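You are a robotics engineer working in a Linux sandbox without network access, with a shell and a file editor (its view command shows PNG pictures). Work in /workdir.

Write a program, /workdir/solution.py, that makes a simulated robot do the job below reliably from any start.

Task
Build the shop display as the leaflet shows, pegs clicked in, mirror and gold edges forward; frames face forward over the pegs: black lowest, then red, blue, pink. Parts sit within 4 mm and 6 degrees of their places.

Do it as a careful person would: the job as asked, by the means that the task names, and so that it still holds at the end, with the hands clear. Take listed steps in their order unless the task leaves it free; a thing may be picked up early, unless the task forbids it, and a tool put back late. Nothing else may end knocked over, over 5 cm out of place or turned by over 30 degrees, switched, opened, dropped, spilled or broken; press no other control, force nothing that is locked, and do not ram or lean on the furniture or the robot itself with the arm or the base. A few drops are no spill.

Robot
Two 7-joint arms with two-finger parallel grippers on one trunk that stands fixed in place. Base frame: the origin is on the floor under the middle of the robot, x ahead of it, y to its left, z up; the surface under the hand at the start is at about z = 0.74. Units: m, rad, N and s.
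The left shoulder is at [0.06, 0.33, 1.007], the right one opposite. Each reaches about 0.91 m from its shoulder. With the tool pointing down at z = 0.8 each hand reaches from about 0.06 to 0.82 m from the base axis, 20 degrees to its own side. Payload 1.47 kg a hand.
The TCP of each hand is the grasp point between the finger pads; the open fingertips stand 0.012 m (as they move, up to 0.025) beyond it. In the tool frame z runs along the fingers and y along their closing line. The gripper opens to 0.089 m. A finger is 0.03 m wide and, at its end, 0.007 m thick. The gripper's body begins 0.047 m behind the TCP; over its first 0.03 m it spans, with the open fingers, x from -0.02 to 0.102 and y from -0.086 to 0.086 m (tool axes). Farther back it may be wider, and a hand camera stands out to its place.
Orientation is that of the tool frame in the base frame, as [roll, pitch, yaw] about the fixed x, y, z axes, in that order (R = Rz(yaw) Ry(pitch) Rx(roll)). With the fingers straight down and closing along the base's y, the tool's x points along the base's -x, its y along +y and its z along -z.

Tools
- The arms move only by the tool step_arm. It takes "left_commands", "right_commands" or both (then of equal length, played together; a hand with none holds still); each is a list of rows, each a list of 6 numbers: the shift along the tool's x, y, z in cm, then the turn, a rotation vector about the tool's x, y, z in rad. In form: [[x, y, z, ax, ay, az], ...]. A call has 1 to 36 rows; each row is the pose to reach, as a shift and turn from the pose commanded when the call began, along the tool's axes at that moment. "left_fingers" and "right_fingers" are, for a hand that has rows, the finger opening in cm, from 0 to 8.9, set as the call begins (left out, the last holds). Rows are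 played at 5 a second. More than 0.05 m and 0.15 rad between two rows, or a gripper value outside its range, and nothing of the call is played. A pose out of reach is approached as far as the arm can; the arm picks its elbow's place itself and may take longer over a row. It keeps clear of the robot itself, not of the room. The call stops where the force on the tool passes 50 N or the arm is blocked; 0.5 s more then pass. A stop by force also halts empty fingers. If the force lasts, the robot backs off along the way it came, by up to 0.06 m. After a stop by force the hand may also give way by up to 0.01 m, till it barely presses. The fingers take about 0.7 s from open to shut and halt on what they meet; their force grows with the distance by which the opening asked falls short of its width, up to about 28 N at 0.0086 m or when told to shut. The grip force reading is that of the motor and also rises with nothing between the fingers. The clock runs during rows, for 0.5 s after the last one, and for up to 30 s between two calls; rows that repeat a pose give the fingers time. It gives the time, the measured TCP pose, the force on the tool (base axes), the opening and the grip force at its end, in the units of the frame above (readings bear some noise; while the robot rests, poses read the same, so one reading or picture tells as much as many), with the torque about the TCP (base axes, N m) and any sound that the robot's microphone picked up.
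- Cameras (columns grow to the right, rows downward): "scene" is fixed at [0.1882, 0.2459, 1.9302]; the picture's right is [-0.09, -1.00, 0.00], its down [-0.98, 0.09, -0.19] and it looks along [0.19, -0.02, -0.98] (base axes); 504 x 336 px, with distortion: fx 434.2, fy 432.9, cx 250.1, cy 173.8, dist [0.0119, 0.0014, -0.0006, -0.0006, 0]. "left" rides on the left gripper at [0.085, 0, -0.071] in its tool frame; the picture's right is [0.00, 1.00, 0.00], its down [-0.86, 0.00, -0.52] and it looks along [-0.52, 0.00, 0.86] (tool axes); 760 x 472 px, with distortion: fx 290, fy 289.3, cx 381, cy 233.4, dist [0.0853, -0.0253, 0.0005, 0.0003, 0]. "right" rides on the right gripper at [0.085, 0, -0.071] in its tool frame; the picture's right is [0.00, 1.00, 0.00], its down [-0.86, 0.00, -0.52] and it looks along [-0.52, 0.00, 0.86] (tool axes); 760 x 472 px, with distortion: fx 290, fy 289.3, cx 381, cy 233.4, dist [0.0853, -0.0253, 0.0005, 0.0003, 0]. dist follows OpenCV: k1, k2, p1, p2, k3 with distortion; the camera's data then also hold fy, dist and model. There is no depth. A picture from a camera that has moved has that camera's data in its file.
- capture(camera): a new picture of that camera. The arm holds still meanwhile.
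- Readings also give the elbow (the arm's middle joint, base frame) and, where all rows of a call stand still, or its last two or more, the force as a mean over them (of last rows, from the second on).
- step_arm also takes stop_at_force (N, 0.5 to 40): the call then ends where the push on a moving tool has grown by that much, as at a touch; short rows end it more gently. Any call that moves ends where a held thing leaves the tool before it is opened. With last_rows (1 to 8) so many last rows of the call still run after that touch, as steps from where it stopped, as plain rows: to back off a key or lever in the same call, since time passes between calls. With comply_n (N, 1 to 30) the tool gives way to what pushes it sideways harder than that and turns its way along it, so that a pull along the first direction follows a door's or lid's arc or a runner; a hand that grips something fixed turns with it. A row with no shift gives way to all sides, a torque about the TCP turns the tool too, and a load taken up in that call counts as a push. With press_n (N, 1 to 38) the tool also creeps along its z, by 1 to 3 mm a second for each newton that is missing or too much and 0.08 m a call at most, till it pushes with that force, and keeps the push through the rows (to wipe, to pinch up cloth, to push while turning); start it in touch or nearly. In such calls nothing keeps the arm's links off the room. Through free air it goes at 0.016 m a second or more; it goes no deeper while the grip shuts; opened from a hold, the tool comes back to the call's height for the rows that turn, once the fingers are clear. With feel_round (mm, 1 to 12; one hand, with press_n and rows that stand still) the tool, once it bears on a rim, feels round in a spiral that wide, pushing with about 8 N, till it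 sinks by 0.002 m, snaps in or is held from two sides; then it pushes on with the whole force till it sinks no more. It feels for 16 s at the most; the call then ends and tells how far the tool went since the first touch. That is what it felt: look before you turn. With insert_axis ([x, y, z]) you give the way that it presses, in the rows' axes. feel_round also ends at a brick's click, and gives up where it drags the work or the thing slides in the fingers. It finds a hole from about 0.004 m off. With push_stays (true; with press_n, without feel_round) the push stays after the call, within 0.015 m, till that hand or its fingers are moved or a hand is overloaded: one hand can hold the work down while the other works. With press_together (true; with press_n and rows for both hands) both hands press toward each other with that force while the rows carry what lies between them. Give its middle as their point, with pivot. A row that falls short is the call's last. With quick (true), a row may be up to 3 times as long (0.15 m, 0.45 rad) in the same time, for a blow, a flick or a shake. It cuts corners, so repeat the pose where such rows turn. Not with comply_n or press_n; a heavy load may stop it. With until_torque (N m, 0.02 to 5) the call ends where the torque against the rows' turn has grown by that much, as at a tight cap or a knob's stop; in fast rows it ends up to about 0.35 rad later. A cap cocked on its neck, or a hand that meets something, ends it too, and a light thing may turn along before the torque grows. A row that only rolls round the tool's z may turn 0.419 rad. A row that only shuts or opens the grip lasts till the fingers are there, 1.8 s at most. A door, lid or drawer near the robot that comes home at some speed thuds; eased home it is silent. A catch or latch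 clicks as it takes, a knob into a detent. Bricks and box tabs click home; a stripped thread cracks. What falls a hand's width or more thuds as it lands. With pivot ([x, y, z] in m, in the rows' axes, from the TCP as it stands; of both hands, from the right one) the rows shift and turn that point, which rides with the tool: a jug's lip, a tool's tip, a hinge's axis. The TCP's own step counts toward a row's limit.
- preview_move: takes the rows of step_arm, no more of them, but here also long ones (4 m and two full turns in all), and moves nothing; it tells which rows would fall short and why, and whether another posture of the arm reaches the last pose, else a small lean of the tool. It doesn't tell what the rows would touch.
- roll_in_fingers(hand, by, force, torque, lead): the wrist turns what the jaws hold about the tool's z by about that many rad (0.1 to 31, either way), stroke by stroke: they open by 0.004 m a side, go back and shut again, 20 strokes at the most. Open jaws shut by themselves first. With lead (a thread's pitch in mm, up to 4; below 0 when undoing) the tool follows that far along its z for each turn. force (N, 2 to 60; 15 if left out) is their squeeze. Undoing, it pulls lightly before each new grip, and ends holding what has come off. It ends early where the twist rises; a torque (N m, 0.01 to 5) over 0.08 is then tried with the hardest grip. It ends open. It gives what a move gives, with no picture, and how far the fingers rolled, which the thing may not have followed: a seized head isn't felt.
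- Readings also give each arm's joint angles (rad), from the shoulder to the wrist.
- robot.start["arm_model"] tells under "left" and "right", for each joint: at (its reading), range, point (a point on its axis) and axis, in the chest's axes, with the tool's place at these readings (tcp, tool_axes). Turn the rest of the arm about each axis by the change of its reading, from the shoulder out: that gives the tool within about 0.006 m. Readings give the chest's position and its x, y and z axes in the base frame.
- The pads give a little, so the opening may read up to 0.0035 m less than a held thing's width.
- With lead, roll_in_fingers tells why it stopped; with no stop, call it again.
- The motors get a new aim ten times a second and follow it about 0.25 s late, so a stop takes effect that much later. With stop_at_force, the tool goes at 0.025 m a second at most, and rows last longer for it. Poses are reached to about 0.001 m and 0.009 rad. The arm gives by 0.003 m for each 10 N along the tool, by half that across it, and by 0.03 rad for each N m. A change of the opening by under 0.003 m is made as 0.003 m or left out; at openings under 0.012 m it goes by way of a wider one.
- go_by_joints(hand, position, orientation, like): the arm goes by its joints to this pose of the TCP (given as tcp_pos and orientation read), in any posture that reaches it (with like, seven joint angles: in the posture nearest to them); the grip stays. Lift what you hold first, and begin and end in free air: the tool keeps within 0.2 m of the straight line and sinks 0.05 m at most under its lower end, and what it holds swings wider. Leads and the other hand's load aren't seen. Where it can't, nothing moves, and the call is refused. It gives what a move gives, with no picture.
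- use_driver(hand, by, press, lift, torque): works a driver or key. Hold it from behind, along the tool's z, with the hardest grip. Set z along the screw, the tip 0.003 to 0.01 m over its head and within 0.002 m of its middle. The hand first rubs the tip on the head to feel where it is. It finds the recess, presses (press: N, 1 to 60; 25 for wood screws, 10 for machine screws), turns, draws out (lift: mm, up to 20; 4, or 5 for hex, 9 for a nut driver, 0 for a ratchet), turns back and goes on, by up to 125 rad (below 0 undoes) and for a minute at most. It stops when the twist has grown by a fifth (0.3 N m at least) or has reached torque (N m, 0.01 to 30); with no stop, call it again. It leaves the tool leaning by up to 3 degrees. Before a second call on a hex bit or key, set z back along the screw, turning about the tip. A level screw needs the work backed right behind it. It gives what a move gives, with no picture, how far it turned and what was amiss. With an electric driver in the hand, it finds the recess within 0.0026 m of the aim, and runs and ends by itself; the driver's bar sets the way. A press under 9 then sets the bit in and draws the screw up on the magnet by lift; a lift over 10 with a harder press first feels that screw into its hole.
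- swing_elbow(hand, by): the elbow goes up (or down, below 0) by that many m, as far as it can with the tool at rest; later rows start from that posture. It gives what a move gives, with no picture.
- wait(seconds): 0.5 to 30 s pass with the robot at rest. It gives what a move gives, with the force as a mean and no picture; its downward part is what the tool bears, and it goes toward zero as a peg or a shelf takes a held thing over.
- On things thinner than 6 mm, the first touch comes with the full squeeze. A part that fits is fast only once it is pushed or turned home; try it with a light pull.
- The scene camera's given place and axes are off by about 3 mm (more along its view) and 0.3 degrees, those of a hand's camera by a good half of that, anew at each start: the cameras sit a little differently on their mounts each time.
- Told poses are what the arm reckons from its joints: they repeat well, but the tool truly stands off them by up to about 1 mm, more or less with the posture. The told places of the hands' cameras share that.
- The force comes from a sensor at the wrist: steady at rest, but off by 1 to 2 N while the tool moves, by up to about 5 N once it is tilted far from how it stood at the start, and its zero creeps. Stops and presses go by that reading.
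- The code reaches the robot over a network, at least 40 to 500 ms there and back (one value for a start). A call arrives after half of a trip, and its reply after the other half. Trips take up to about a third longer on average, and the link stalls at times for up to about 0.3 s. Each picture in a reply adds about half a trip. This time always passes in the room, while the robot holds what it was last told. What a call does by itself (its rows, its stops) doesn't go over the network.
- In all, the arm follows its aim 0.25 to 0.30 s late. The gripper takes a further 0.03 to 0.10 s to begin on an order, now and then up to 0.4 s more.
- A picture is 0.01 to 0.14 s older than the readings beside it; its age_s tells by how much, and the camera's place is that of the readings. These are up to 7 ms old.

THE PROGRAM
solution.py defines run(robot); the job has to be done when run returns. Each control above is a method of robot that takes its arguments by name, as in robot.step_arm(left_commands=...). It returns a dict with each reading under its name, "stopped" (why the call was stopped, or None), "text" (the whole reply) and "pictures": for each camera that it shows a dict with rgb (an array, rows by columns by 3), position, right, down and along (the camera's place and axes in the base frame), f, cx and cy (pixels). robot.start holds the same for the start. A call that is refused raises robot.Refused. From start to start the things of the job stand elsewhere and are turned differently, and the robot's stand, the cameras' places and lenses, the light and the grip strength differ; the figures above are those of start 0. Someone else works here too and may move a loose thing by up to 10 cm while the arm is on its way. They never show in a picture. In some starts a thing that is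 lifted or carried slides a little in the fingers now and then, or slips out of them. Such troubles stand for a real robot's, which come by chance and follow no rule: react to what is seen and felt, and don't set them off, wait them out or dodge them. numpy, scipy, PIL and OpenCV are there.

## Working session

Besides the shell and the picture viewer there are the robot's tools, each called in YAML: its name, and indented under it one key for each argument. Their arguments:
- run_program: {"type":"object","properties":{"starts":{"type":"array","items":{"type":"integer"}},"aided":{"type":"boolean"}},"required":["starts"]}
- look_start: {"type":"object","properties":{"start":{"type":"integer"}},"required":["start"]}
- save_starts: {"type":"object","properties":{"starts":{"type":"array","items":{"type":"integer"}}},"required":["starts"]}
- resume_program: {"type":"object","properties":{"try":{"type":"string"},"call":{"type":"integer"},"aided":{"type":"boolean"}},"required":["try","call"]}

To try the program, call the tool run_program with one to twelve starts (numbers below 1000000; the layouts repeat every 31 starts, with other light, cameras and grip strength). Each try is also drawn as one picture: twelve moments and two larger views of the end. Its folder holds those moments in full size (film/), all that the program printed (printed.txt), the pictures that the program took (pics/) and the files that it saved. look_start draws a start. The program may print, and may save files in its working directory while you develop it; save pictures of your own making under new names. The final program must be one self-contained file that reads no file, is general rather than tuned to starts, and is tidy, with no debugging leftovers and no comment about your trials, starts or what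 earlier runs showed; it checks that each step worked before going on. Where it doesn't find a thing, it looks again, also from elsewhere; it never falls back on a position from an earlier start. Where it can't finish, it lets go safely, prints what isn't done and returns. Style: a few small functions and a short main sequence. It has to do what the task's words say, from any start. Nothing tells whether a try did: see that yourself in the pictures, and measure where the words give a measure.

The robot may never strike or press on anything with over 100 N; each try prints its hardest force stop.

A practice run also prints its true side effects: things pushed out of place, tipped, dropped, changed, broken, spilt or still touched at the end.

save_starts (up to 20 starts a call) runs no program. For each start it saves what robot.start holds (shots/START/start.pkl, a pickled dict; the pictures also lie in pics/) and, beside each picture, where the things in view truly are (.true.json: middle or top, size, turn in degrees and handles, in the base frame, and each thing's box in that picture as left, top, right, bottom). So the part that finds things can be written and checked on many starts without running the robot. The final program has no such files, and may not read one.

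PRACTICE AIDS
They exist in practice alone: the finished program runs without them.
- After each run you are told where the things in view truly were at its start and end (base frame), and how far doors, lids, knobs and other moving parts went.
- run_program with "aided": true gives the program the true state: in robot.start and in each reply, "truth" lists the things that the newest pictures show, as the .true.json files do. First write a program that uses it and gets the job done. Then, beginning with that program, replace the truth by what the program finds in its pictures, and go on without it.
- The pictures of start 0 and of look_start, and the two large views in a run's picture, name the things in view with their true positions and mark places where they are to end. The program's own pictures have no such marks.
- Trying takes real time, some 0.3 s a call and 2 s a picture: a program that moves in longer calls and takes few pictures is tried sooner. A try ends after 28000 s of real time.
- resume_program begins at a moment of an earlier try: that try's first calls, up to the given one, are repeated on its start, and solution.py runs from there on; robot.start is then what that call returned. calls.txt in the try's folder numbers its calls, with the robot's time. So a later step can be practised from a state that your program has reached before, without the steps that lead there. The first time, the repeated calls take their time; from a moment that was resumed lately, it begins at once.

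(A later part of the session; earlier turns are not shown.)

```bash
cd /workdir; cat src/g_skills.py
```

```text
# ---------------------------------------------------------------- picking, handing over and seating

def close_on(arm, thing, grasp):
    """Shuts the fingers on a thing, which the pads draw to their middle."""
    arm.set_fingers(0)
    if arm.width < 2 * MM if grasp['made_up'] else abs(arm.width - grasp['width']) > 2.5 * MM + thing.kind.wobble * 0.08:
        raise Trouble(f'the fingers missed the {thing.kind.name}')
    meant = inverse(grasp['tool'])
    error = place(inverse(arm.pose) @ thing.pose, grasp['at']) - place(meant, grasp['at'])
    arm.held, arm.grip = thing, pose(error * (1, 0, 1)) @ meant


def let_go(arm, away=None):
    """Opens the fingers a little and draws the hand back."""
    arm.held = None
    arm.set_fingers(arm.width + RELEASE)
    arm.shift(HOVER * (way_out(arm.aim) if away is None else away), 0.012)


def take_hold(bench, thing, hold):
    """Brings the open fingers round a thing and shuts them, looking on the way whether it is still there."""
    arm, grasp = hold.arm, hold.grasp

    def goal(back=0):
        tool = thing.pose @ grasp['entry']
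        return pose(back * way_out(tool)) @ tool

    def look_again(tolerance, enough):
        planned, view = goal(), bench.look(arm)
        track(bench, thing, [view], enough=enough)
        if thing.lost or np.greater(offset(goal(), planned, 0.02 * Z), (tolerance, 25 * tolerance)).any():
            raise Trouble(f'the {thing.kind.name} is not where it was')
        return view

    shun(bench, thing, hold)
    bench.travel(arm, goal(HOVER), grasp['opening'])
    view = look_again(0.014, SEEN)
    for other in bench.loose():
        if other is not thing and not other.lost and clearance(moved(grasp['taking'], thing.pose)[None], other.boxes())[0] < 0.015:
            track(bench, other, [view])
    if np.isinf(hold_costs([arm], raised(thing.pose, 0.7 * MM)[None], grasp[None], True, bench.boxes(thing))):
        raise Trouble(f'there is no room round the {thing.kind.name}')
    try:
        arm.creep([goal(HOVER), goal()], 0.005, 6)
        if thing.kind.shape is not PEG:
            look_again(0.006, 0.7 * SEEN)
        if offset(arm.pose, goal())[0] > 1.5 * MM:
            arm.creep([goal()], 0.003, 6)
        if offset(arm.pose, goal())[0] > 3 * MM:
            raise Trouble(f'the fingers met something at the {thing.kind.name}')
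        close_on(arm, thing, grasp)
    except Trouble:
        thing.lost = True
        arm.set_fingers(grasp['opening'])
        arm.shift(HOVER * way_out(arm.aim))
        raise


def shun(bench, owner, hold):
    """Makes a hold that is being tried at a thing or a seat, and those like it, dearer for the next time."""
    apart, angle = offset(owner.kind.grasps['entry'], hold.grasp['entry'])
    owner.shunned[bench.arms.index(hold.arm)] += 2.5 * np.exp(-apart / 0.02 - angle / 0.5)


def pick(bench, thing, hold):
    take_hold(bench, thing, hold)
    thing.fallen, thing.origin, thing.shunned = False, thing.pose, 0 * thing.shunned
    hold.arm.shift(0.04 * Z, 0.008)


def reach_in(giver, taker, grasp):
    """Moves the taker's open fingers round the held thing. Where they come near the giver's, it goes by touching them."""
    thing, goal = giver.held, giver.held.pose @ grasp['tool']
    gap = clearance(moved(fingers(grasp['opening']), goal)[None], moved(fingers(giver.width), giver.pose))[0]
    if not taker.creep([goal @ pose(-0.03 * Z), goal @ pose(-0.006 * Z)], 0.005, 5):
        if gap < 3 * MM and taker.creep([goal @ pose((gap + 0.005) * Z)], 0.0015, 3):
            thing.pose = pose(np.clip((inverse(goal) @ taker.pose)[2, 3] - gap, -5 * MM, 5 * MM) * goal[:3, 2]) @ thing.pose
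        taker.creep([thing.pose @ grasp['tool']], 0.003, 8)
    return offset(taker.pose, thing.pose @ grasp['tool'])[0] < 2.5 * MM


def take_over(bench, giver, hold):
    """Brings the other hand round the held thing, going by its own camera, and shuts it."""
    thing, taker, grasp, play = giver.held, hold.arm, hold.grasp, Play(1.5 * MM, 0.02, 1.5 * MM, 0.02)
    track_held(bench, giver, aside=False)
    bench.travel(taker, thing.pose @ grasp['tool'] @ pose(-0.035 * Z), grasp['opening'])
    giver.set_fingers(0)
    found = refit(thing.kind.shape, [bench.look(taker)], bench.boxes(thing), [thing.pose], play, replace(play, shift=4 * MM, lift=4 * MM))
    thing.pose = found.pose if found.share > SEEN else thing.pose
    if reach_in(giver, taker, grasp):
        with contextlib.suppress(Trouble):
            close_on(taker, thing, grasp)
    if not taker.held:
        taker.set_fingers(grasp['opening'])
        taker.shift(-0.04 * taker.aim[:3, 2])
        giver.set_fingers(0)


def hand_over(bench, plan):
    giver, taker = plan.first.arm, plan.second.arm
    bench.travel(giver, plan.meeting @ inverse(giver.grip))
    for _ in range(3):
        take_over(bench, giver, plan.second)
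        if taker.held:
            let_go(giver, -giver.aim[:3, 2])
            return taker.set_fingers(0)
    raise Trouble(f'the {giver.held.kind.name} could not be handed over')


def put_down(bench, arm, spot):
    thing = arm.held
    bench.travel(arm, raised(spot, 0.035) @ inverse(arm.grip))
    track_held(bench, arm)
    goal = spot @ inverse(arm.grip)
    arm.creep([raised(goal, 0.03), raised(goal, 0.008)], 0.005, 3)
    arm.creep([raised(goal, -0.5 * MM)], 0.002, 3)
    if (arm.pose - goal)[2, 3] > 0.008:
        arm.shift(0.03 * Z)
        track_held(bench, arm, True)
        raise Trouble(f'something is in the way of putting the {thing.kind.name} down')
    let_go(arm)
    thing.pose = settled(bench, thing, thing.pose)
    track(bench, thing, [bench.look(arm)])


def seat_pose(bench, seat, views):
    """Where a seat is, going by the whole display and then by the parts that bear it."""
    track(bench, bench.plinth, views, 0.004)
    if bench.plinth.lost:
        track(bench, bench.plinth, views, 0.05)
    others, play = bench.boxes(*(each.thing for each in seat.on)), Play(0.4 * MM, 0.002, 0.2 * MM, 0.0005)
    found = fit(shape_of(*seat.on), views, others, bench.plinth.pose, play, pivot=seat.at[:3, 3])
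    return (found.pose if found.share > SEEN else bench.plinth.pose) @ seat.at


def misfit(thing, where):
    """How far a thing is from a pose, as a share of what is let pass. Height counts less for what only stands on a shelf."""
    shape, poses, pushed = thing.kind.shape, where @ thing.kind.twins, bool(thing.kind.push)
    apart = length(place(thing.pose - poses, shape.centre) * (1, 1, 1 if pushed else 0.5))
    angles = math.acos(min(1, thing.pose[:3, 2] @ where[:3, 2])) / 3 if shape is PEG else offset(thing.pose, poses)[1]
    proud = place(thing.pose - poses, shape.corners)[..., 2].max(1) * pushed
    return np.maximum(np.maximum(apart, 0.85 * proud) / (3.2 * MM), angles / 0.08).min()


def touch_down(arm, home, clear, beyond=1.5 * MM):
    """Comes down on a pose from so far above it till the load touches something, and tells how far above the pose that is."""
    over = raised(home, clear)
    arm.creep([raised(arm.pose, max(0, (over - arm.pose)[2, 3])), over, over, raised(home, -beyond)], 0.0013, 3.5)
    return (arm.pose - home)[2, 3]


def work_in(arm, kind, home, step):
    """Lowers a part to its home pose, and tells whether it gets there. From the rim it is tried to each side, and then felt in."""
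    def height():
        return (arm.pose - home)[2, 3] / MM

    def sinks(aside):
        touch_down(arm, pose(aside) @ home, (min(height(), kind.depth) + 2.5) * MM)
        if kind.push and not kind.drop and 1.2 < height() < min(kind.depth - 0.7, 6.6):
            arm.bear(0.7 * kind.push, 2)
            arm.bear(1, 1)
        return height() < min(0.55 * kind.depth, 6.6)

    if not sinks(np.zeros(3)) and kind.push:
        along = unit(np.cross(Z, arm.pose[:3, 1]))
        along *= step * math.copysign(1, np.cross((arm.load - arm.idle)[1], Z) @ along)
        if not any(sinks(side * along) for side in ((0, 1, -1) if kind.sidestep else (1, -1, 0))):
            arm.feel_round(kind.push)
    return height() < 3


def find_hole(arm, kind, home, along, step):
    """Touches the shelf beside the hole with the peg, and tells whether the peg then sinks below that at the hole.

    The peg is tried a step to the camera's side. If it touches early, it hangs farther down the line of sight, and the step is longer.
    """
    early = touch_down(arm, pose(0.009 * along) @ home, (arm.pose - home)[2, 3], 0.006) - kind.depth * MM
    home = pose(early * Z + (step + 0.65 * early) * unit(arm.pose[:3, 0] * (1, 1, 0))) @ home
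    if touch_down(arm, home, (kind.depth + 2.5) * MM) > 2.8 * MM:
        arm.feel_round(kind.push)
    return -MM < (arm.pose - home)[2, 3] < 2.8 * MM


def insert(bench, arm, seat, twin):
    """Brings the held part into its seat, looking again at each stage, and lets go once it is seen or felt to be in."""
    thing, kind, where = arm.held, seat.kind, bench.plinth.pose @ seat.at

    def goal(above, ahead=0):
        return where @ pose(np.array([0, -ahead, above + kind.drop]) * MM) @ twin @ inverse(arm.grip)

    def look_again(aside=None):
        nonlocal where
        where = seat_pose(bench, seat, track_held(bench, arm, aside))
        return misfit(thing, raised(where, kind.drop * MM)) < (1 if kind.push else 0.65 + 0.1 * tried)

    def lower(step):
        if bench.plinth.lost or offset(arm.pose, goal(kind.depth + 26, kind.sidestep))[0] > 0.014:
            return False
        near = goal(kind.depth + 5, kind.sidestep / 4)
        if arm.creep([goal(kind.depth + 20, kind.sidestep), goal(kind.depth + 8, kind.sidestep), near], 0.005, 5):
            look_again(True)
            return False
        arm.settle()
        look_again(False)
        if bench.plinth.lost or offset(arm.pose, goal(kind.depth + 5))[0] > 0.007:
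            return False
        if kind.shape is PEG:
            return find_hole(arm, kind, goal(0), where[:3, 0], step)
        return work_in(arm, kind, goal(0), step) and kind.push and look_again(False) or look_again(True)

    for tried, step in enumerate((1.2, 3.6, -1.2, 2) if kind.shape is PEG else (1.8, 3, 1.3, 2.2, 3.8)):
        bench.travel(arm, goal(kind.depth + 26, kind.sidestep))
        start = arm.aim
        look_again()
        if lower(step * MM):
            let_go(arm)
            thing.pose = raised(thing.pose, -kind.drop * MM)
            return where
        arm.shift((start - arm.aim)[2, 3] * Z, 0.006)
        arm.settle()
        if bench.plinth.lost:
            bench.park(arm)
            seek(bench, bench.plinth)
            where = bench.plinth.pose @ seat.at
    raise Trouble(f'the {kind.name} does not go into its place')


def click_in(arm, top):
    """Presses on the top of a peg with the shut fingertips, harder each time, and tells whether it has clicked."""
    touch, clicks = pose(top + tip_of(0) * Z - arm.aim[:3, 3]) @ arm.aim, arm.clicks
    arm.play(arm.through([raised(touch, 0.02), raised(touch, 0.02), raised(touch, 0.01)], 0.008), 0)
    arm.settle()
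    if arm.creep([raised(touch, 0.006), raised(touch, -0.004)], 0.002, 4):
        start = arm.pose
        for force in (17, 27, 36, 44):
            if arm.clicks == clicks and offset(arm.pose, start)[0] < 3.5 * MM:
                arm.bear(force, 2 if force < 25 else 3)
    arm.play(arm.through([raised(touch, 0.04)], 0.012), 0.03)
    return arm.clicks > clicks


def sits_right(bench, seat, thing, views):
    """Measures a part against its seat."""
    where, shape, others = seat_pose(bench, seat, views), thing.kind.shape, bench.boxes(thing)
    play = Play(2.5 * MM, 5 * MM / shape.size, 2.5 * MM, 2.5 * MM / shape.size)
    found = refit(shape, views, others, [thing.pose], play, replace(play, shift=4 * MM, lift=4 * MM))
    if shape is MIRROR:
        found.pose = glass_side(found.pose, views, others)
    thing.pose, thing.lost = found.pose if found.share > SEEN else thing.pose, found.share < 1.7 * SEEN
    return not bench.plinth.lost and found.share > SEEN and misfit(thing, where) < seat.leeway


def confirm(bench, seat, thing, views):
    """Enters a part in its seat if views of its face show it there. If not, it counts as loose again."""
    seat.thing = None
    points, distance = place(bench.plinth.pose @ seat.at, thing.kind.shape.corners), 0.15 + thing.kind.shape.size / 2
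    if all(abs(unit(view.camera[:3, 3] - thing.centre()) @ thing.pose[:3, :3] @ thing.kind.face) < 0.3 for view in views):
        views = [*views, look_at(bench, points, distance, views)]
    right = sits_right(bench, seat, thing, views) or sits_right(bench, seat, thing, look_round(bench, points, distance))
    seat.leeway, thing.fallen = min(1.05, seat.leeway + 0.15), not right
    if not right:
        raise Trouble(f'the {thing.kind.name} does not sit right')
    bench.enter(seat, thing)


def draw(bench, thing, handles, site):
    """Takes hold of a thing by one of these handles and draws it over the bench to a site."""
    grasps, motion = handles[0].kind.grasps, site @ inverse(settled(bench, thing, thing.pose))
    costs = np.array([pick_costs(bench, handle, bench.boxes(handle)) for handle in handles])
    ends = np.array([motion @ handle.pose for handle in handles])
    costs += hold_costs(bench.arms, ends, grasps, False, bench.boxes(thing, *handles)).swapaxes(0, 1)
    for handle, hand, grasp in cheapest(costs, 1):
        arm = bench.arms[hand]
        take_hold(bench, handles[handle], Hold(arm, grasps[grasp]))
        start = arm.pose
        arm.creep([motion @ arm.aim], 0.004, 16)
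        bench.note(thing, arm.pose @ inverse(start) @ thing.pose)
        let_go(arm)
        track(bench, thing, [bench.look(arm)], 0.02)


def draw_display(bench):
    """Draws the display to its site by a side panel or, while the dish is in the way, slides that aside."""
    spots = dish_spots(bench)
    gaps = clearance(moved(DISH.boxes, spots), swept_plinth(bench, bench.site))
    if gaps[0] < 4 * MM:
        draw(bench, bench.dish, [bench.dish], spots[gaps.argmax()])
    else:
        draw(bench, bench.plinth, [seat.thing for seat in bench.seats[1:3]], bench.site)


def drag(bench, thing):
    """Slides a part with the shut fingertips to where it can be picked. Tells whether there is a way to."""
    plan = plan_drag(bench, thing)
    if plan:
        arm, tool, shift = plan
        bench.travel(arm, pose(HOVER * way_out(tool)) @ tool, 0)
        thing.lost = True
        if not arm.creep([pose(0.008 * way_out(tool)) @ tool], 0.005, 3):
            if arm.creep([raised(tool, -0.005) if thing.on_rails() else tool], 0.002, 3):
                arm.bear(5, 2)
            start = arm.pose
            arm.creep([pose(shift) @ start], 0.004, 10)
            thing.pose = pose((arm.pose - start)[:3, 3]) @ thing.pose
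        arm.play(arm.through([pose(HOVER * way_out(tool)) @ arm.aim], 0.012))
    return bool(plan)
```

```bash
cd /workdir; cat src/f_plans.py
```

```text
# ---------------------------------------------------------------- choosing hands and grasps

HOVER = 0.05
HANDOVER_COST, ASIDE_COST = 7, 5


@dataclass
class Hold:
    arm: Arm
    grasp: np.void


@dataclass
class Plan:
    """How a thing is picked, and either where it is put aside or how it gets to its seat."""
    cost: float = math.inf
    first: Hold = None
    spot: np.ndarray = None
    twin: np.ndarray = None
    second: Hold = None
    meeting: np.ndarray = None


def way_out(tools):
    """The steepest way up along the pads."""
    return unit(Z - tools[..., 2:3, 1] * tools[..., :3, 1] - 0.02 * tools[..., :3, 2])


def hold_costs(arms, places, grasps, taking, obstacles):
    """By arm, place and grasp: the cost of taking or leaving a part there; infinite where the hand can't."""
    tools = (places[:, None] @ grasps['entry' if taking else 'tool']).reshape(-1, 4, 4)
    hands = moved(grasps['taking' if taking else 'leaving'], places[:, None]).reshape(-1, *GRASP['taking'].shape)
    lowest = hands['pose'][..., 2, 3] - (np.abs(hands['pose'][..., 2, :3]) * hands['half']).sum(-1)
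    live, gaps, ways = np.flatnonzero(lowest.min(1) > TABLE + 0.5 * MM), np.full(len(tools), 6 * MM), way_out(tools)
    for rise in (0, 0.008, 0.018, 0.032, HOVER):
        if len(live):
            gaps[live] = np.minimum(gaps[live], clearance(moved(hands[live], pose(rise * ways[live])), obstacles, 6 * MM))
            live = live[gaps[live] > 0.5 * MM]
    costs = np.full((len(arms), len(tools)), math.inf)
    for row, arm in zip(costs, arms if len(live) else ()):
        joints, reached = arm.chain.solve(tools[live])
        above, reached_above = arm.chain.solve(pose(HOVER * ways[live]) @ tools[live])
        reached &= reached_above & (np.abs(above - joints).max(1) < 0.8) & (np.abs(above[:, 6]) < arm.chain.high[6] - 0.07)
        reached &= clearance(arm.chain.links(joints), joined([TOP, BASES, obstacles]), MM) > 0
        row[live[reached]] = (np.maximum(strain(joints), strain(above)) + 3 * (1 - gaps[live] / (6 * MM)) ** 2)[reached]
    return costs.reshape(len(arms), len(places), len(grasps)) + grasps['cost']


def cheapest(costs, count):
    """The indices of the lowest finite costs."""
    order = np.argsort(costs, axis=None)[:count]
    return list(zip(*np.unravel_index(order[np.isfinite(costs.ravel()[order])], costs.shape)))


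class Seating:
    """For each arm and grasp: what it costs to get the held part into its seat, if need be by the other hand."""

    def __init__(self, bench, seat, site, obstacles):
        self.grasps, twins = seat.kind.grasps, seat.kind.twins
        costs = hold_costs(bench.arms, site @ seat.at @ twins, self.grasps, False, obstacles) + seat.shunned[:, None]
        self.twins, self.direct = twins[costs.argmin(1)], costs.min(1)
        self.costs, self.takers = self.direct.copy(), np.full(self.direct.shape, -1)
        square = np.abs(self.grasps['entry'] - self.grasps['tool']).max((1, 2)) < 1e-6
        for hand, taker in cheapest(np.where(square, self.direct, math.inf), 24):
            gaps = clearance(self.grasps['leaving'], self.grasps['taking'][taker], 6 * MM)
            apart = self.grasps['tool'][:, :3, 2] @ self.grasps['tool'][taker, :3, 2] < 0.4
            costs = HANDOVER_COST + self.direct[hand, taker] + self.grasps['cost'] + 3 * (1 - gaps / (6 * MM)) ** 2
            better = apart & (gaps > 0.9 * MM) & (costs < self.costs[1 - hand])
            self.costs[1 - hand, better], self.takers[1 - hand, better] = costs[better], taker


def meeting_place(bench, thing, first, second):
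    """A low pose of the part, over a clear piece of the bench, in which both hands can hold it; or None."""
    count, holds = 400, (first, second)
    backs = [-hold.grasp['tool'][:3, 2] for hold in holds]
    across = unit(backs[0] - backs[1]) * first.arm.sign
    up = unit(np.cross(np.cross(across, backs[0] + backs[1] + 0.01 * first.grasp['tool'][:3, 0]), across))
    upright = inverse(pose_of(np.cross(across, up), across, up, thing.kind.shape.centre))
    places = pose(RANDOM.uniform((0.33, -0.25, 0.79), (0.62, 0.25, 1.08), (count, 3)), RANDOM.normal(size=(count, 3)) * 0.35) @ upright
    obstacles, centres = joined([TOP, bench.boxes(thing), BASES]), place(places, thing.kind.shape.centre)
    below = moved(box('grey', 50, 50, (0, 100)), pose(centres * (1, 1, 0) + TABLE * Z))
    costs = 12 * centres[:, 2] - 30 * clearance(below, obstacles[1:], 0.06) + 30 * np.maximum(0, 0.15 - within(bench.outline, centres))
    costs[clearance(moved(thing.kind.shape.boxes, places), obstacles) < 0.025] = math.inf
    links = []
    for hold in holds:
        tools = places @ hold.grasp['tool']
        for back in (HOVER, 0):
            joints, reached = hold.arm.chain.solve(tools @ pose(-back * Z))
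            bodies = np.hstack([moved(hold.grasp['taking'], pose(-back * tools[:, :3, 2]) @ places), hold.arm.chain.links(joints)])
            costs += np.where(reached & (clearance(bodies, obstacles) > 0.025), strain(joints, 1) / 2, math.inf)
        links.append(hold.arm.chain.links(joints, 0))
    return next((places[k] for k, in cheapest(costs, 30) if clearance(links[0][[k]], links[1][k])[0] > 0.02), None)


def plan_seating(bench, thing, picks, seating):
    for hand, grasp in cheapest(picks + seating.costs, 4):
        first, taker = Hold(bench.arms[hand], seating.grasps[grasp]), seating.takers[hand, grasp]
        plan = Plan((picks + seating.costs)[hand, grasp], first, twin=seating.twins[hand, grasp])
        if taker >= 0:
            plan.second, plan.twin = Hold(bench.arms[1 - hand], seating.grasps[taker]), seating.twins[1 - hand, taker]
            plan.meeting = meeting_place(bench, thing, first, plan.second)
        if taker < 0 or plan.meeting is not None:
            return plan
    return Plan()


def free_spots(bench, thing, resting, obstacles, count):
    """Poses like the resting one on clear pieces of the bench, away from its edge."""
    hull, tries = thing.kind.hull, 25 * count
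    at = RANDOM.uniform(np.r_[bench.outline.min(0), 0], (0.78, bench.outline[:, 1].max(), 0), (tries, 3))
    spots = pose(at, np.outer(RANDOM.uniform(0, 2 * math.pi, tries), Z)) @ pose(-resting[:3, 3] * (1, 1, 0)) @ resting
    spots = spots[within(bench.outline, place(spots, corners(hull)[0])).min(1) > 0.035]
    return spots[clearance(moved(hull, spots), obstacles) > 0.025][:count]


def plan_resting(bench, thing, picks, seating, later, resting):
    now, grasps = bench.boxes(thing), thing.kind.grasps
    firsts = np.unique([grasp for row in picks for grasp, in cheapest(row, 8)])
    spots = free_spots(bench, thing, resting, joined([now, later]), 160)
    if not len(firsts) or not len(spots):
        return Plan()
    puts = hold_costs(bench.arms, spots, grasps[firsts], False, now) + picks[:, None, firsts]
    keep = [k for k, in cheapest(puts.min((0, 2)) + 3 * RANDOM.random(len(spots)), 70)]
    from_above = grasps['entry'][:, :3, 2] @ resting[2, :3] < -0.2
    seconds = np.unique([grasp for row in seating.costs for grasp, in cheapest(np.where(from_above, row, math.inf), 14)])
    if not keep or not len(seconds):
        return Plan()
    onward = (hold_costs(bench.arms, spots[keep], grasps[seconds], True, later) + seating.costs[:, None, seconds]).min((0, 2))
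    edge = 20 * np.maximum(0, 0.12 - within(bench.outline, spots[keep, :3, 3]))
    costs = ASIDE_COST + puts[:, keep] + (onward + edge + length((spots[keep] - thing.pose)[:, :2, 3]))[:, None]
    for hand, spot, grasp in cheapest(costs, 1):
        return Plan(costs[hand, spot, grasp], Hold(bench.arms[hand], grasps[firsts[grasp]]), spots[keep[spot]])
    return Plan()


def plan_aside(bench, thing, picks, seating, later):
    """Puts a thing where it can be taken to its seat from, with the later obstacles round it."""
    rests = thing.kind.resting[list({0, thing.kind.nearest_rest(thing.pose)})]
    return min((plan_resting(bench, thing, picks, seating, later, resting) for resting in rests), key=lambda plan: plan.cost)


def pick_costs(bench, thing, obstacles):
    return hold_costs(bench.arms, thing.pose[None], thing.kind.grasps, True, obstacles)[:, 0] + thing.shunned


def best_plan(bench, thing, seating):
    obstacles = bench.boxes(thing)
    picks = pick_costs(bench, thing, obstacles)
    plan = plan_seating(bench, thing, picks, seating)
    if plan.cost > picks.min() + ASIDE_COST + seating.costs.min() + 2:
        plan = min(plan, plan_aside(bench, thing, picks, seating, obstacles), key=lambda each: each.cost)
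    return plan


def fingertips_at(points):
    """Poses of the shut hand, turned at random, with the lowest corner of its fingertips at each of these points."""
    tools = random_turns(len(points), 0.9)
    tips = corners(moved(fingers(0), tools)).reshape(len(points), -1, 3)
    return pose(points - tips[np.arange(len(points)), tips[..., 2].argmin(1)]) @ tools


def clear_shifts(bench, thing):
    """Shifts of a part along its own or the plinth's axes that take it to where it can be picked, best first."""
    around, ways = bench.boxes(thing), np.r_[thing.pose[:3, :3].T, bench.plinth.pose[:3, :2].T] * (1, 1, 0)
    shifts = (np.linspace(-0.25, 0.25, 26)[:, None, None] * unit(ways[length(ways) > 0.75])).reshape(-1, 3)
    sweeps = moved(thing.kind.shape.boxes, pose(np.linspace(0, shifts, 10).swapaxes(0, 1)) @ raised(thing.pose, 2 * MM))
    overlaps = -clearance(sweeps.reshape(len(shifts), -1), around, 0) / MM
    free = (overlaps < 5) & (within(bench.outline, thing.centre() + shifts) > 0.06)
    costs = overlaps + 10 * length(shifts) + (15 if thing.on_rails() else -15) * np.abs(shifts @ thing.pose[:3, 0]) + RANDOM.random(len(shifts))
    lying = thing.pose if thing.on_rails() else levelled(thing.kind.shape, thing.pose, thing.kind.resting[thing.kind.nearest_rest(thing.pose)])
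    if free.any():
        costs[free] += hold_costs(bench.arms, pose(shifts[free]) @ lying, thing.kind.grasps, True, around).min((0, 2))
    return [shifts[end] for end, in cheapest(np.where(free, costs, math.inf), 10)]


def plan_drag(bench, thing):
    """A hand, a pose of its shut fingertips and a shift, to draw a shelf along its rails or to push a part from behind; or None."""
    points, count = place(thing.pose, thing.kind.shape.corners), 3000
    for shift in clear_shifts(bench, thing):
        if thing.on_rails():
            tools = fingertips_at(np.tile(np.r_[thing.centre()[:2], points[:, 2].max()], (count // 4, 1)))
        else:
            rear = points[points @ unit(shift) < (points @ unit(shift)).min() + 0.012]
            tools = fingertips_at(RANDOM.dirichlet(np.ones(len(rear)), count) @ rear + RANDOM.normal(size=(count, 3)) * 0.007 - 0.012 * unit(shift))
            tools = tools[clearance(moved(gripper(0), tools), thing.boxes()) > 2 * MM]
            tools = tools[clearance(moved(fingers(0), pose(0.02 * unit(shift)) @ tools), thing.boxes()) < -2 * MM]
        touches = np.zeros(len(tools), GRASP)
        touches['entry'], touches['taking'] = tools, moved(swept_hand(0, 0), tools)
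        for hand, touch in cheapest(hold_costs(bench.arms, pose(np.linspace(0, shift, 6)), touches, True, bench.boxes(thing)).max(1), 1):
            return bench.arms[hand], tools[touch], shift
    return None


def display_before(bench, seat, site):
    """The boxes of all that will stand in the display when this seat's turn comes."""
    return joined(moved(each.kind.shape.boxes, site @ each.at) for each in bench.seats[:bench.seats.index(seat)])


def reach_costs(bench, sites):
    """For each pose of the plinth: how much harder than need be the seats above the side panels are to reach."""
    costs, fixtures = np.zeros(len(sites)), bench.boxes(bench.plinth, *bench.parts())
    for seat in bench.seats[:2:-1]:
        grasps, live = seat.kind.grasps, np.isfinite(costs)
        grasps = grasps[clearance(moved(grasps['leaving'], seat.at), display_before(bench, seat, np.eye(4)), MM) > 0.5 * MM]
        grasps = grasps[np.argsort(grasps['cost'])[:60]]
        if live.any():
            costs[live] += hold_costs(bench.arms, sites[live] @ seat.at, grasps, False, fixtures).min((0, 2)) - grasps['cost'][0]
    return costs


def swept_plinth(bench, site):
    """The room that the plinth needs on its way to a site."""
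    return moved(bench.plinth.kind.hull, straight(bench.plinth.pose, site, 0.025)).ravel()


def dish_spots(bench):
    """Where the dish is, and then the clear spots to which it could be slid with its ball, which rolls, still in its place."""
    steps = [(0.029 * math.cos(way), 0.029 * math.sin(way), 0, 0, 0, turn) for way in np.arange(0, 6.2, 0.2) for turn in (0, 0.25, -0.25)]
    spots = nudged(bench.dish.origin, np.zeros(3), np.array(steps))
    clear = clearance(moved(DISH.boxes, spots), bench.boxes(bench.dish)) > 6 * MM
    return np.r_[[bench.dish.pose], spots[clear & (within(bench.outline, place(spots, DISH.corners)).min(1) > 0.01)]]


def choose_site(bench, tries=5):
    """Where to build: None for where the plinth stands, or a nearer place if some seats are hard to reach from there."""
    here, count = settled(bench, bench.plinth, bench.plinth.pose), 2000
    stay = reach_costs(bench, here[None])[0]
    if stay < 5:
        return None
    steps = RANDOM.uniform((-0.22, -0.08, 0, 0, 0, -0.35), (0, 0.08, 0, 0, 0, 0.35), (count, 6)) * RANDOM.random((count, 1)) ** 0.5
    if bench.site is not None:
        steps[0] = np.r_[(bench.site - here)[:3, 3], turn_of(bench.site @ inverse(here))]
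    ways = nudged(here, np.zeros(3), steps[:, None] * np.linspace(0.2, 1, 5)[:, None])
    sweeps, hull = moved(bench.plinth.kind.hull, ways)[..., 0], corners(bench.plinth.kind.hull)[0]
    free = clearance(sweeps, bench.boxes(bench.plinth, bench.dish, *bench.parts())) > 6 * MM
    free &= within(bench.outline, place(ways[:, -1], hull)).min(1) > 0.02
    order = np.argsort((steps[:, 0] + 0.08 * RANDOM.random(count)) - (np.arange(count) == 0))
    for spots, gain in (([bench.dish.pose], 3), (dish_spots(bench), 12)):
        room = np.max([clearance(sweeps, moved(DISH.boxes, spot)) for spot in spots], 0)
        picked = order[(free & (room > 6 * MM))[order]][:400:5]
        if len(picked):
            crowd = sum(clearance(sweeps[picked], thing.boxes()) < 0.012 for thing in bench.loose() if not thing.lost)
            costs = reach_costs(bench, ways[picked, -1]) + 20 * length(steps[picked, :3]) + 12 * np.abs(steps[picked, 5]) + 2 * crowd
            if costs.min() + gain < stay:
                return ways[picked[costs.argmin()], -1]
    return choose_site(bench, tries - 1) if math.isinf(stay) and tries else None
```

```bash
cd /workdir; cat src/e_bench.py
```

```text
# ---------------------------------------------------------------- keeping track of the bench

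BASES = moved(cylinder('white', 112, (0, 1100)), pose([(0.06, 0.33, 0), (0.06, -0.33, 0)])).ravel()
SEEN = 0.3  # The share of its edges from which a thing counts as seen.
STOCK = (  # Things that are looked for together, each with its place in the group (mm).
    [(KINDS['plinth'], (0, 0, 0))],
    [(Kind('mirror rack', MIRROR_RACK), (0, 0, 0)), (KINDS['mirror'], (0, 0, 4)), (KINDS['name plate'], (0, -72, 6))],
    [(Kind('panel rack', PANEL_RACK), (0, 0, 0)), *((KINDS['side panel'], (x, 0, 4)) for x in (-24, 24))],
    [(Kind('rails', RAILS), (0, 0, 0)), *((KINDS['shelf'], (0, 78 * k - 117, 12)) for k in range(4))],
    [(Kind('leaflet', LEAFLET), (0, 0, 0))],
    [(Kind('carton', CARTON), (0, 0, 0))],
    [(Kind('dish', DISH, grasps=[pinches((0, 0, 10), across, -Z, 50, 6) for across in (X, Y)]), (0, 0, 0))])
SINGLES = ['header', *(f'{paint} frame' for paint in FRAMES), *['peg'] * 4]
IN_RACK = {'header': pose((0, 0, TABLE + 6 * MM)), 'peg': pose((0, 0, TABLE + 12 * MM))}


@functools.cache
def shape_of(*seats):
    return Shape(*(moved(seat.kind.shape.boxes, seat.at) for seat in seats))


class Bench:
    """The arms, the things as they were last seen, and the seats of the display."""

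    def __init__(self, robot):
        self.arms = [Arm(robot, side) for side in ('left', 'right')]
        self.seats, self.things, self.outline, self.site = leaflet_seats(), [], None, None

    @property
    def plinth(self):
        return self.seats[0].thing

    @property
    def dish(self):
        return next(thing for thing in self.things if thing.kind.shape is DISH)

    def other(self, arm):
        return self.arms[arm is self.arms[0]]

    def built(self):
        return [seat for seat in self.seats if seat.thing]

    def parts(self):
        return [thing for thing in self.things if any(thing.kind is seat.kind for seat in self.seats[1:])]

    def loose(self, kind=None):
        """The parts that are not in the display yet, of one kind or of all; those in sight and near come first."""
        seated = [seat.thing for seat in self.seats]
        things = [thing for thing in self.parts() if thing not in seated and kind in (None, thing.kind)]
        return sorted(things, key=lambda thing: (thing.lost, thing.pose[0, 3]))

    def boxes(self, *without):
        return joined(thing.boxes() for thing in self.things if thing not in without and not thing.missing)

    def obstacles(self, arm):
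        return joined([TOP, BASES, self.boxes(*(each.held for each in self.arms)), self.other(arm).boxes()])

    def sighted(self, thing):
        """The shape by which a thing is seen, and the boxes of all else. The plinth is seen with what is built on it."""
        if thing is not self.plinth:
            return thing.kind.shape, self.boxes(thing)
        firm = [seat for seat in self.built() if seat.kind.push]
        return shape_of(*firm), self.boxes(*(seat.thing for seat in firm))

    def note(self, thing, where):
        thing.pose, thing.lost, thing.missing = where, False, False
        if thing is self.plinth:
            for seat in self.built():
                seat.thing.pose = where @ seat.at
        else:
            thing.pose = max(where, lowered(thing), key=lambda each: each[2, 3])

    def enter(self, seat, thing):
        seat.thing, thing.pose, thing.lost = thing, self.plinth.pose @ seat.at, False

    def look(self, arm):
        other = self.other(arm)
        return arm.view(arm.picture(), arm.pose, [moved(gripper(other.width), other.pose)])

    def move(self, arm, goal, opening=None):
        """Takes a hand to a pose in free air. Its fingers narrow on the way, but widen only there."""
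        change, path = 0 if opening is None else opening - arm.width, arm.route(goal, self.obstacles(arm))
        if path is None:
            raise NoWay(f'the {arm.side} hand found no way')
        if not arm.follow(path, opening if change < -MM else None):
            self.other(arm).heed(arm.robot.wait(seconds=0.5))
            self.other(arm).settle()
            raise NoWay(f'the {arm.side} hand was stopped on its way')
        if change > MM:
            arm.set_fingers(opening)

    def park(self, arm, rises=3):
        """Takes an arm out of the way and puts its posture right. While it finds no way, it rises and straightens."""
        try:
            if not arm.parked():
                self.move(arm, arm.rest())
        except NoWay:
            if not rises:
                raise
            self.move(arm, raised(arm.aim, max(0.05, 1.05 - arm.aim[2, 3])))
            arm.straighten(self.obstacles(arm))
            self.park(arm, rises - 1)
        if arm.astray() > 0.5:
            arm.straighten(self.obstacles(arm))

    def travel(self, arm, goal, opening=None):
        """Moves a hand with the other one out of its way; if need be, from high above the goal or from its place of rest."""
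        other = self.other(arm)
        try:
            if not other.held:
                self.park(other)
        except NoWay:
            self.park(arm)
            self.park(other)
        if arm.astray() > 1:
            arm.straighten(self.obstacles(arm))
        with contextlib.suppress(NoWay):
            return self.move(arm, goal, opening)
        with contextlib.suppress(NoWay):
            self.move(arm, raised(goal, max(0.08, 1.08 - goal[2, 3])), opening)
            arm.straighten(self.obstacles(arm))
            return self.move(arm, goal, opening)
        self.park(arm)
        self.move(arm, goal, opening)


def overview(bench):
    """Views of the whole bench from high above it, by each empty hand; later ones are taken from other places."""
    views, first = [], bench.outline is None
    for arm, inner, outer in zip(bench.arms[::-1], (-0.03, 0.25), (-0.28, 0.55)):
        shots = []
        for x, y, outward in () if arm.held else ((0.42, outer, 0.4), (0.66, outer, 0.65), (0.66, inner, 0.65), (0.42, inner, 0.4)):
            aside = 0 if first else RANDOM.uniform(-0.12, 0.12)
            with contextlib.suppress(NoWay):
                bench.travel(arm, pointing_down(x, y + aside, 1.1, outward), 0.089)
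                shots.append((arm.picture(), arm.pose))
        if first:
            arm.calibrate([picture for picture, _ in shots])
        views += [arm.view(*shot) for shot in shots]
    return views


def levelled(shape, where, rest, level=TABLE):
    """The pose nearest to this one in which a shape rests in this way on a top at this height."""
    up, drop = where[:3, :3] @ rest[2, :3], level - TABLE + (place(rest, shape.centre) - place(where, shape.centre))[2]
    return nudged(where, shape.centre, np.r_[drop * Z, unit(np.cross(up, Z)) * math.acos(min(1, up[2]))])


def untwisted(shape, where):
    """Of the poses that look the same: a shelf's with its top up, a peg's with its y axis up or to the left."""
    if shape is SHELF and where[2, 2] < 0:
        return where @ turn_about(shape.centre, math.pi * Y)
    aim = (Z if abs(where[2, 2]) < 0.9 else Y) @ where[:3, :3]
    return where @ pose(turn=math.atan2(aim[0], aim[1]) * -Z) if shape is PEG else where


def settled(bench, thing, where):
    """The pose in which a thing lies exactly on the top below it, if it nearly does."""
    kind, where, centre = thing.kind, untwisted(thing.kind.shape, where), place(where, thing.kind.shape.centre)
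    level = centre[2] - cast(centre, -Z[None], joined([TOP, bench.boxes(thing, *bench.loose())]))[0][0]
    flat = levelled(kind.shape, where, kind.resting[kind.nearest_rest(where)], max(level, TABLE))
    rise = (place(flat, kind.shape.centre) - centre)[2]
    return flat if offset(flat, where)[1] < 0.15 + 4.5 * MM / kind.shape.size and -10 * MM < rise < 5 * MM else where


def survey(bench, views):
    """Finds all things; those that don't show are marked as lost, to be looked for again."""
    bench.outline, bench.things = bench_outline(views), []

    def search(shape, resting, area):
        play = Play(shape.size / 20, 0.2, MM, 0.004)
        found = find(shape, views, bench.boxes(), resting[None], play, lambda points: within(area, points) > 0.005)
        return replace(found, pose=levelled(shape, found.pose, resting))

    groups, best = {}, {}
    for enough in (0.6, 0.6, 0.5, SEEN, -1):
        for group in (group for group in STOCK if group[0][0].name not in groups):
            name, places = group[0][0].name, [pose(np.multiply(at, MM)) for _, at in group]
            shape = Shape(*(moved(kind.shape.boxes, at) for (kind, _), at in zip(group, places)))
            found = search(shape, pose(TABLE * Z), bench.outline)
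            found = best[name] = max(found, best.get(name, found), key=lambda each: each.worth)
            if found.share * min(1, found.matched / 40) > enough:
                things = [Thing(kind, found.pose @ at, enough < 0) for (kind, _), at in zip(group, places)]
                groups[name], bench.things = things[0], bench.things + things
    bench.seats[0].thing, rack = groups['plinth'], groups['mirror rack']
    for name in SINGLES:
        thing, area = Thing(KINDS[name], None), cv2.convexHull(corners(rack.boxes())[0, :, :2].astype('f4'))[:, 0]
        found = search(thing.kind.shape, thing.kind.resting[0], bench.outline)
        if name in IN_RACK:
            racked = search(thing.kind.shape, IN_RACK[name], area)
            found = racked if racked.share > SEEN and racked.worth > 0.5 * found.worth else found
        thing.pose, thing.lost = settled(bench, thing, found.pose), found.share < SEEN
        bench.things.append(thing)


def level_play(shape):
    return Play(3 * MM, 6 * MM / shape.size, 0.25 * MM, 0.3 * MM / shape.size)


def track(bench, thing, views, far=0.006, enough=SEEN):
    """Measures a thing again near its last place. It is lost if the views should show it there and don't."""
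    shape, others = bench.sighted(thing)
    starts = [settled(bench, thing, thing.pose) if thing is bench.plinth else thing.pose]
    starts += [turned_round(shape, thing.pose)] * (thing.kind.name in SINGLES)
    found = refit(shape, views, others, starts, level_play(shape), Play(far, (0.028 / shape.size) ** 2 + far, 0, 0))
    if found.share > enough:
        bench.note(thing, untwisted(shape, found.pose))
    elif found.expected > 8 + 100 * shape.size:
        thing.lost = True


def track_held(bench, arm, aside=None):
    """Measures how the held thing sits between the pads, where it may have slid, and gives the views.

    The other hand looks at it from aside as well if that is asked for or, unless it is declined, in doubt.
    It doesn't for a peg, which the fingers hide.
    """
    thing, views = arm.held, [bench.look(arm)]
    shape, wobble, others, expected = thing.kind.shape, thing.kind.wobble, bench.boxes(thing), arm.pose @ arm.grip
    slack = min(2.5 * MM, shape.size / 20)
    firm, free, roam = (Play(shift, turn, wobble * 0.04, wobble, arm.pose[:3, 1])
                        for shift, turn in ((0.3 * MM, 0.002), (slack, 0.015), (7 * MM, 0.05)))
    stayed, slid = (fit(shape, views, others, expected, play) for play in (firm, free))
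    found = slid if slid.share > stayed.share + 0.04 else stayed
    apart, angle = offset(found.pose, expected, shape.centre)
    doubt = found.share < 1.5 * SEEN or apart > 1.3 * slack or angle > 0.08
    if shape is not PEG and (aside or aside is None and doubt):
        with contextlib.suppress(Trouble):
            views.append(look_at(bench, place(expected, shape.corners), 0.15 + shape.size / 2, views))
            found = refit(shape, views, others, [expected], replace(free, turn=0.04), roam)
            for roll in (0.2, -0.2, 0.4, -0.4, 0.6, -0.6) if found.share < 1.2 * SEEN else ():
                askew = refit(shape, views, others, [expected @ turn_about(shape.centre, roll * X)], replace(free, turn=0.04), roam)
                found = askew if askew.worth > 1.4 * found.worth else found
            bench.park(bench.other(arm))
    if found.share > SEEN:
        thing.pose, arm.grip = found.pose, inverse(arm.pose) @ found.pose
    return views


def look_at(bench, points, distance, earlier):
    """A view of these points from a side that shows them and that the earlier views were not taken from."""
    centre, count, choices = points.mean(0), 300, []
    points = RANDOM.permutation(points)[:24]
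    sizes, axes = np.linalg.svd(points - centre)[1:]
    faces = unit(1 / (sizes + MM))[:, None] * axes
    turns = random_turns(count, 0.75)
    sights = np.outer(distance + 0.14 * RANDOM.random(count) ** 3, unit(Z - 0.15 * Y))
    for arm in (arm for arm in bench.arms if not arm.held):
        other = bench.other(arm)
        obstacles = joined([TOP, BASES, bench.boxes(), *[other.boxes()] * bool(other.held)])
        tools = pose(centre - place(turns @ arm.mount, sights[:, None])[:, 0]) @ turns
        (joints, reached), eyes = arm.chain.solve(tools), place(tools, arm.mount[:3, 3])
        reached &= (clearance(arm.bodies(joints), obstacles) > 0.029) & (tools[:, 0, 3] > 0.24)
        for tool, angles, eye, cost in zip(tools[reached], joints[reached], eyes[reached], strain(joints[reached])):
            way, far = unit(eye - centre), length(eye - centre)
            hidden = cast(eye, points - eye, obstacles)[0] < 1 - 0.025 / far
            hidden = np.mean(hidden | (cast(eye, points - eye, moved(gripper(other.width), other.pose))[0] < bool(other.held)))
            alike = sum(max(0, 0.9 - length(way - unit(view.camera[:3, 3] - centre))) for view in earlier)
            cost += 0.4 * (np.abs(angles - arm.joints).max() + 3 * arm.parked()) + 3 * far / distance
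            choices.append((cost + 6 * hidden + 5 * alike + 2 * abs(way[2] - 0.8) - 4 * length(faces @ way), arm, tool))
    for _, arm, tool in sorted(choices, key=lambda choice: choice[0])[:4]:
        with contextlib.suppress(NoWay):
            bench.travel(arm, tool)
            return bench.look(arm)
    raise Trouble('no place to look from')


def look_round(bench, points, distance, count=2):
    views = []
    for _ in range(count):
        views.append(look_at(bench, points, distance, views))
    return views


def bearers(boxes):
    """The bench and those of these boxes that are wide enough for something to lie on."""
    return joined([TOP, boxes[np.where(np.abs(boxes['pose'][:, 2, :3]) < 0.5, boxes['half'], 1).min(1) > 5 * MM]])


def tumbled(kind, tops):
    """Ways in which a dropped thing may lie on these boxes: flat, or askew against something."""
    count = 600
    askew = RANDOM.random((count, 1)) < 0.4
    poses = pose(turn=RANDOM.normal(size=(count, 3)) * 0.5 * askew) @ RANDOM.choice(np.r_[kind.resting, [np.eye(4)]], count)
    levels = np.where(RANDOM.random(count) < 0.5, TABLE, RANDOM.choice(corners(tops)[..., 2].max(1), count))
    return pose(np.outer(levels - place(poses, kind.shape.corners)[..., 2].min(1), Z)) @ poses


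def face_pairs(shape, where, pairs, views, others):
    """For each view of a flat part's face: how much that is its front, and its colours at those pairs of points that show."""
    for view in views:
        eye = view.camera[:3, 3]
        front = unit(place(where, shape.centre) - eye) @ where[:3, 1]
        points = place(where if front > 0 else turned_round(shape, where), pairs)
        pixels, free = view.project(points)[0], cast(eye, points.reshape(-1, 3) - eye, joined([others, view.robot_boxes]))[0] > 0.98
        shown = (free.reshape(-1, 2) & (sample(view.valid, pixels) > 0)).all(1)
        if abs(front) > 0.3 and shown.mean() > 0.6:
            yield front, sample(view.rgb, pixels)[shown].astype(float)


def right_way_up(kind, where, views, others):
    """The pose of a sign or that pose upside down, whichever has less print on the sign's blank patch."""
    across, up = (grid.ravel() for grid in np.meshgrid(*(np.linspace(*span, 16) * MM for span in kind.blank)))
    patch, over = np.c_[across, np.full_like(up, kind.shape.corners[:, 1].min()), up], turn_about(kind.shape.centre, math.pi * Y)
    faces = face_pairs(kind.shape, where, np.stack([patch, place(over, patch)], 1), views, others)
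    return where @ over if sum(abs(front) * colours.min(2).std(0) @ (1, -1) for front, colours in faces) > 0 else where


def glass_side(where, views, others):
    """The pose of the mirror or that pose turned round, going by whether the rim of the glass shows on the face in view."""
    rim = MIRROR.edges[MIRROR.edges['paint'] == 'glass']
    pairs, against = rim['at'][:, None] + rim['out'][:, None] * np.outer((-3 * MM, 3 * MM), (1, 0, 1)), 0
    for front, colours in face_pairs(MIRROR, where, pairs, views, others):
        contrast = length(colours[:, 0] - colours[:, 1]) / length(colours[:, 1] + 10)
        against += front * (0.055 - min(0.12, np.percentile(contrast, 30)))
    return turned_round(MIRROR, where) if against > 0.01 else where


def measure(bench, thing, guess, views):
    """The fit of a part that may lie anyhow. It is taken to lie flat on something unless the views speak against that."""
    kind, shape, others = thing.kind, thing.kind.shape, bench.boxes(thing)
    play, roam = Play(4 * MM, 8 * MM / shape.size, 6 * MM, 6 * MM / shape.size), Play(6 * MM, (0.028 / shape.size) ** 2, 3 * MM, 0.1)
    found = refit(shape, views, others, [guess, turned_round(shape, guess)], play, roam)
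    where, tops = untwisted(shape, found.pose), bearers(others)
    found.pose = where
    for level in corners(tops[clearance(tops[:, None], moved(kind.hull, where)) < 0.008])[..., 2].max(1):
        flat = levelled(shape, where, kind.resting[kind.nearest_rest(where)], level)
        if np.less(offset(flat, where, shape.centre), (0.009, 0.12 + 1.5 * roam.turn)).all():
            flat = refit(shape, views, others, [flat, turned_round(shape, flat)], level_play(shape), replace(roam, lift=0, tilt=0))
            found = replace(flat, pose=untwisted(shape, flat.pose)) if flat.worth > 0.8 * found.worth else found
    if kind.blank:
        found.pose = right_way_up(kind, found.pose, views, others)
    if shape is MIRROR:
        found.pose = glass_side(found.pose, views, others)
    return found


def search_round(bench, thing, views, radius, wrong):
    """The best fit of a lost thing so near its last place, as it stood or else tumbled, but not at the wrong places."""
    (shape, others), last = bench.sighted(thing), thing.centre()
    tops = bearers(others)
    tops = tops[clearance(tops[:, None], moved(box('grey', 0, 0, 1000), pose(last)), radius) < radius]

    def inside(points):
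        gaps = clearance(moved(box('grey', 0, 0, 0), pose(points)), joined([TOP, others]), shape.size / 2)
        apart = length(points[:, None] - np.reshape(wrong, (-1, 3))).min(1, initial=1)
        near = (length((points - last)[:, :2]) < radius) & (within(bench.outline, points) > 0)
        return near & (apart > 0.02) & (gaps > -2 * MM) & (gaps < shape.size / 2.01)

    level, free = Play(shape.size / 20, 0.2, MM, 0.004), Play(shape.size / 20, 0.2, 0.005, 0.3)
    fits = [fit(shape, views, others, thing.pose, level), find(shape, views, others, thing.pose[None], level, inside)]
    if thing is not bench.plinth:
        landed = raised(lowered(thing), 1 - cast(np.r_[last[:2], TABLE + 1], -Z[None], tops)[0][0])
        fits += [refit(shape, views, others, [landed], free, Play(spread, 0.3, 6 * MM, 0.3)) for spread in (0.01, 0.025)]
        fits += [find(shape, views, others, tumbled(thing.kind, tops), free, inside) for _ in range(3)]
        fits += [find(shape, views, others, None, Play(0.02, 0.4, 0.02, 0.4), inside) for _ in range(5)]
    return max(fits, key=lambda found: found.worth * inside(place(found.pose[None], shape.centre))[0])


def pin_down(bench, thing, views, radius, wrong):
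    """Searches the views for a lost thing and makes sure of it from nearby. Tells whether it is found."""
    shape, others = bench.sighted(thing)
    for _ in range(2):
        guess = search_round(bench, thing, views, radius, wrong)
        if guess.share < 0.6 * SEEN:
            break
        near = look_round(bench, place(guess.pose, shape.corners), 0.15 + shape.size / 2)
        found = fit(shape, near, others, guess.pose, level_play(shape)) if thing is bench.plinth else measure(bench, thing, guess.pose, near)
        if found.share > 1.2 * SEEN:
            bench.note(thing, found.pose)
            return True
        views = views + near
        wrong += [place(guess.pose, shape.centre)] * bool(found.share < 0.6 * SEEN)
    return False


def seek(bench, thing):
    """Looks for a lost thing round its last place, and then all over the bench."""
    ground, wrong = np.r_[thing.centre()[:2], TABLE + 0.02] + SIGNS * (0.05, 0.05, 0), []
    for radius in (0.16, 2, 0.3, 2):
        with contextlib.suppress(Trouble):
            views = overview(bench) if radius > 1 else look_round(bench, ground, 0.2 + radius * 0.7)
            if pin_down(bench, thing, views, radius, wrong):
                return
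    thing.missing = True
    raise Trouble(f'the {thing.kind.name} is nowhere to be seen')
```

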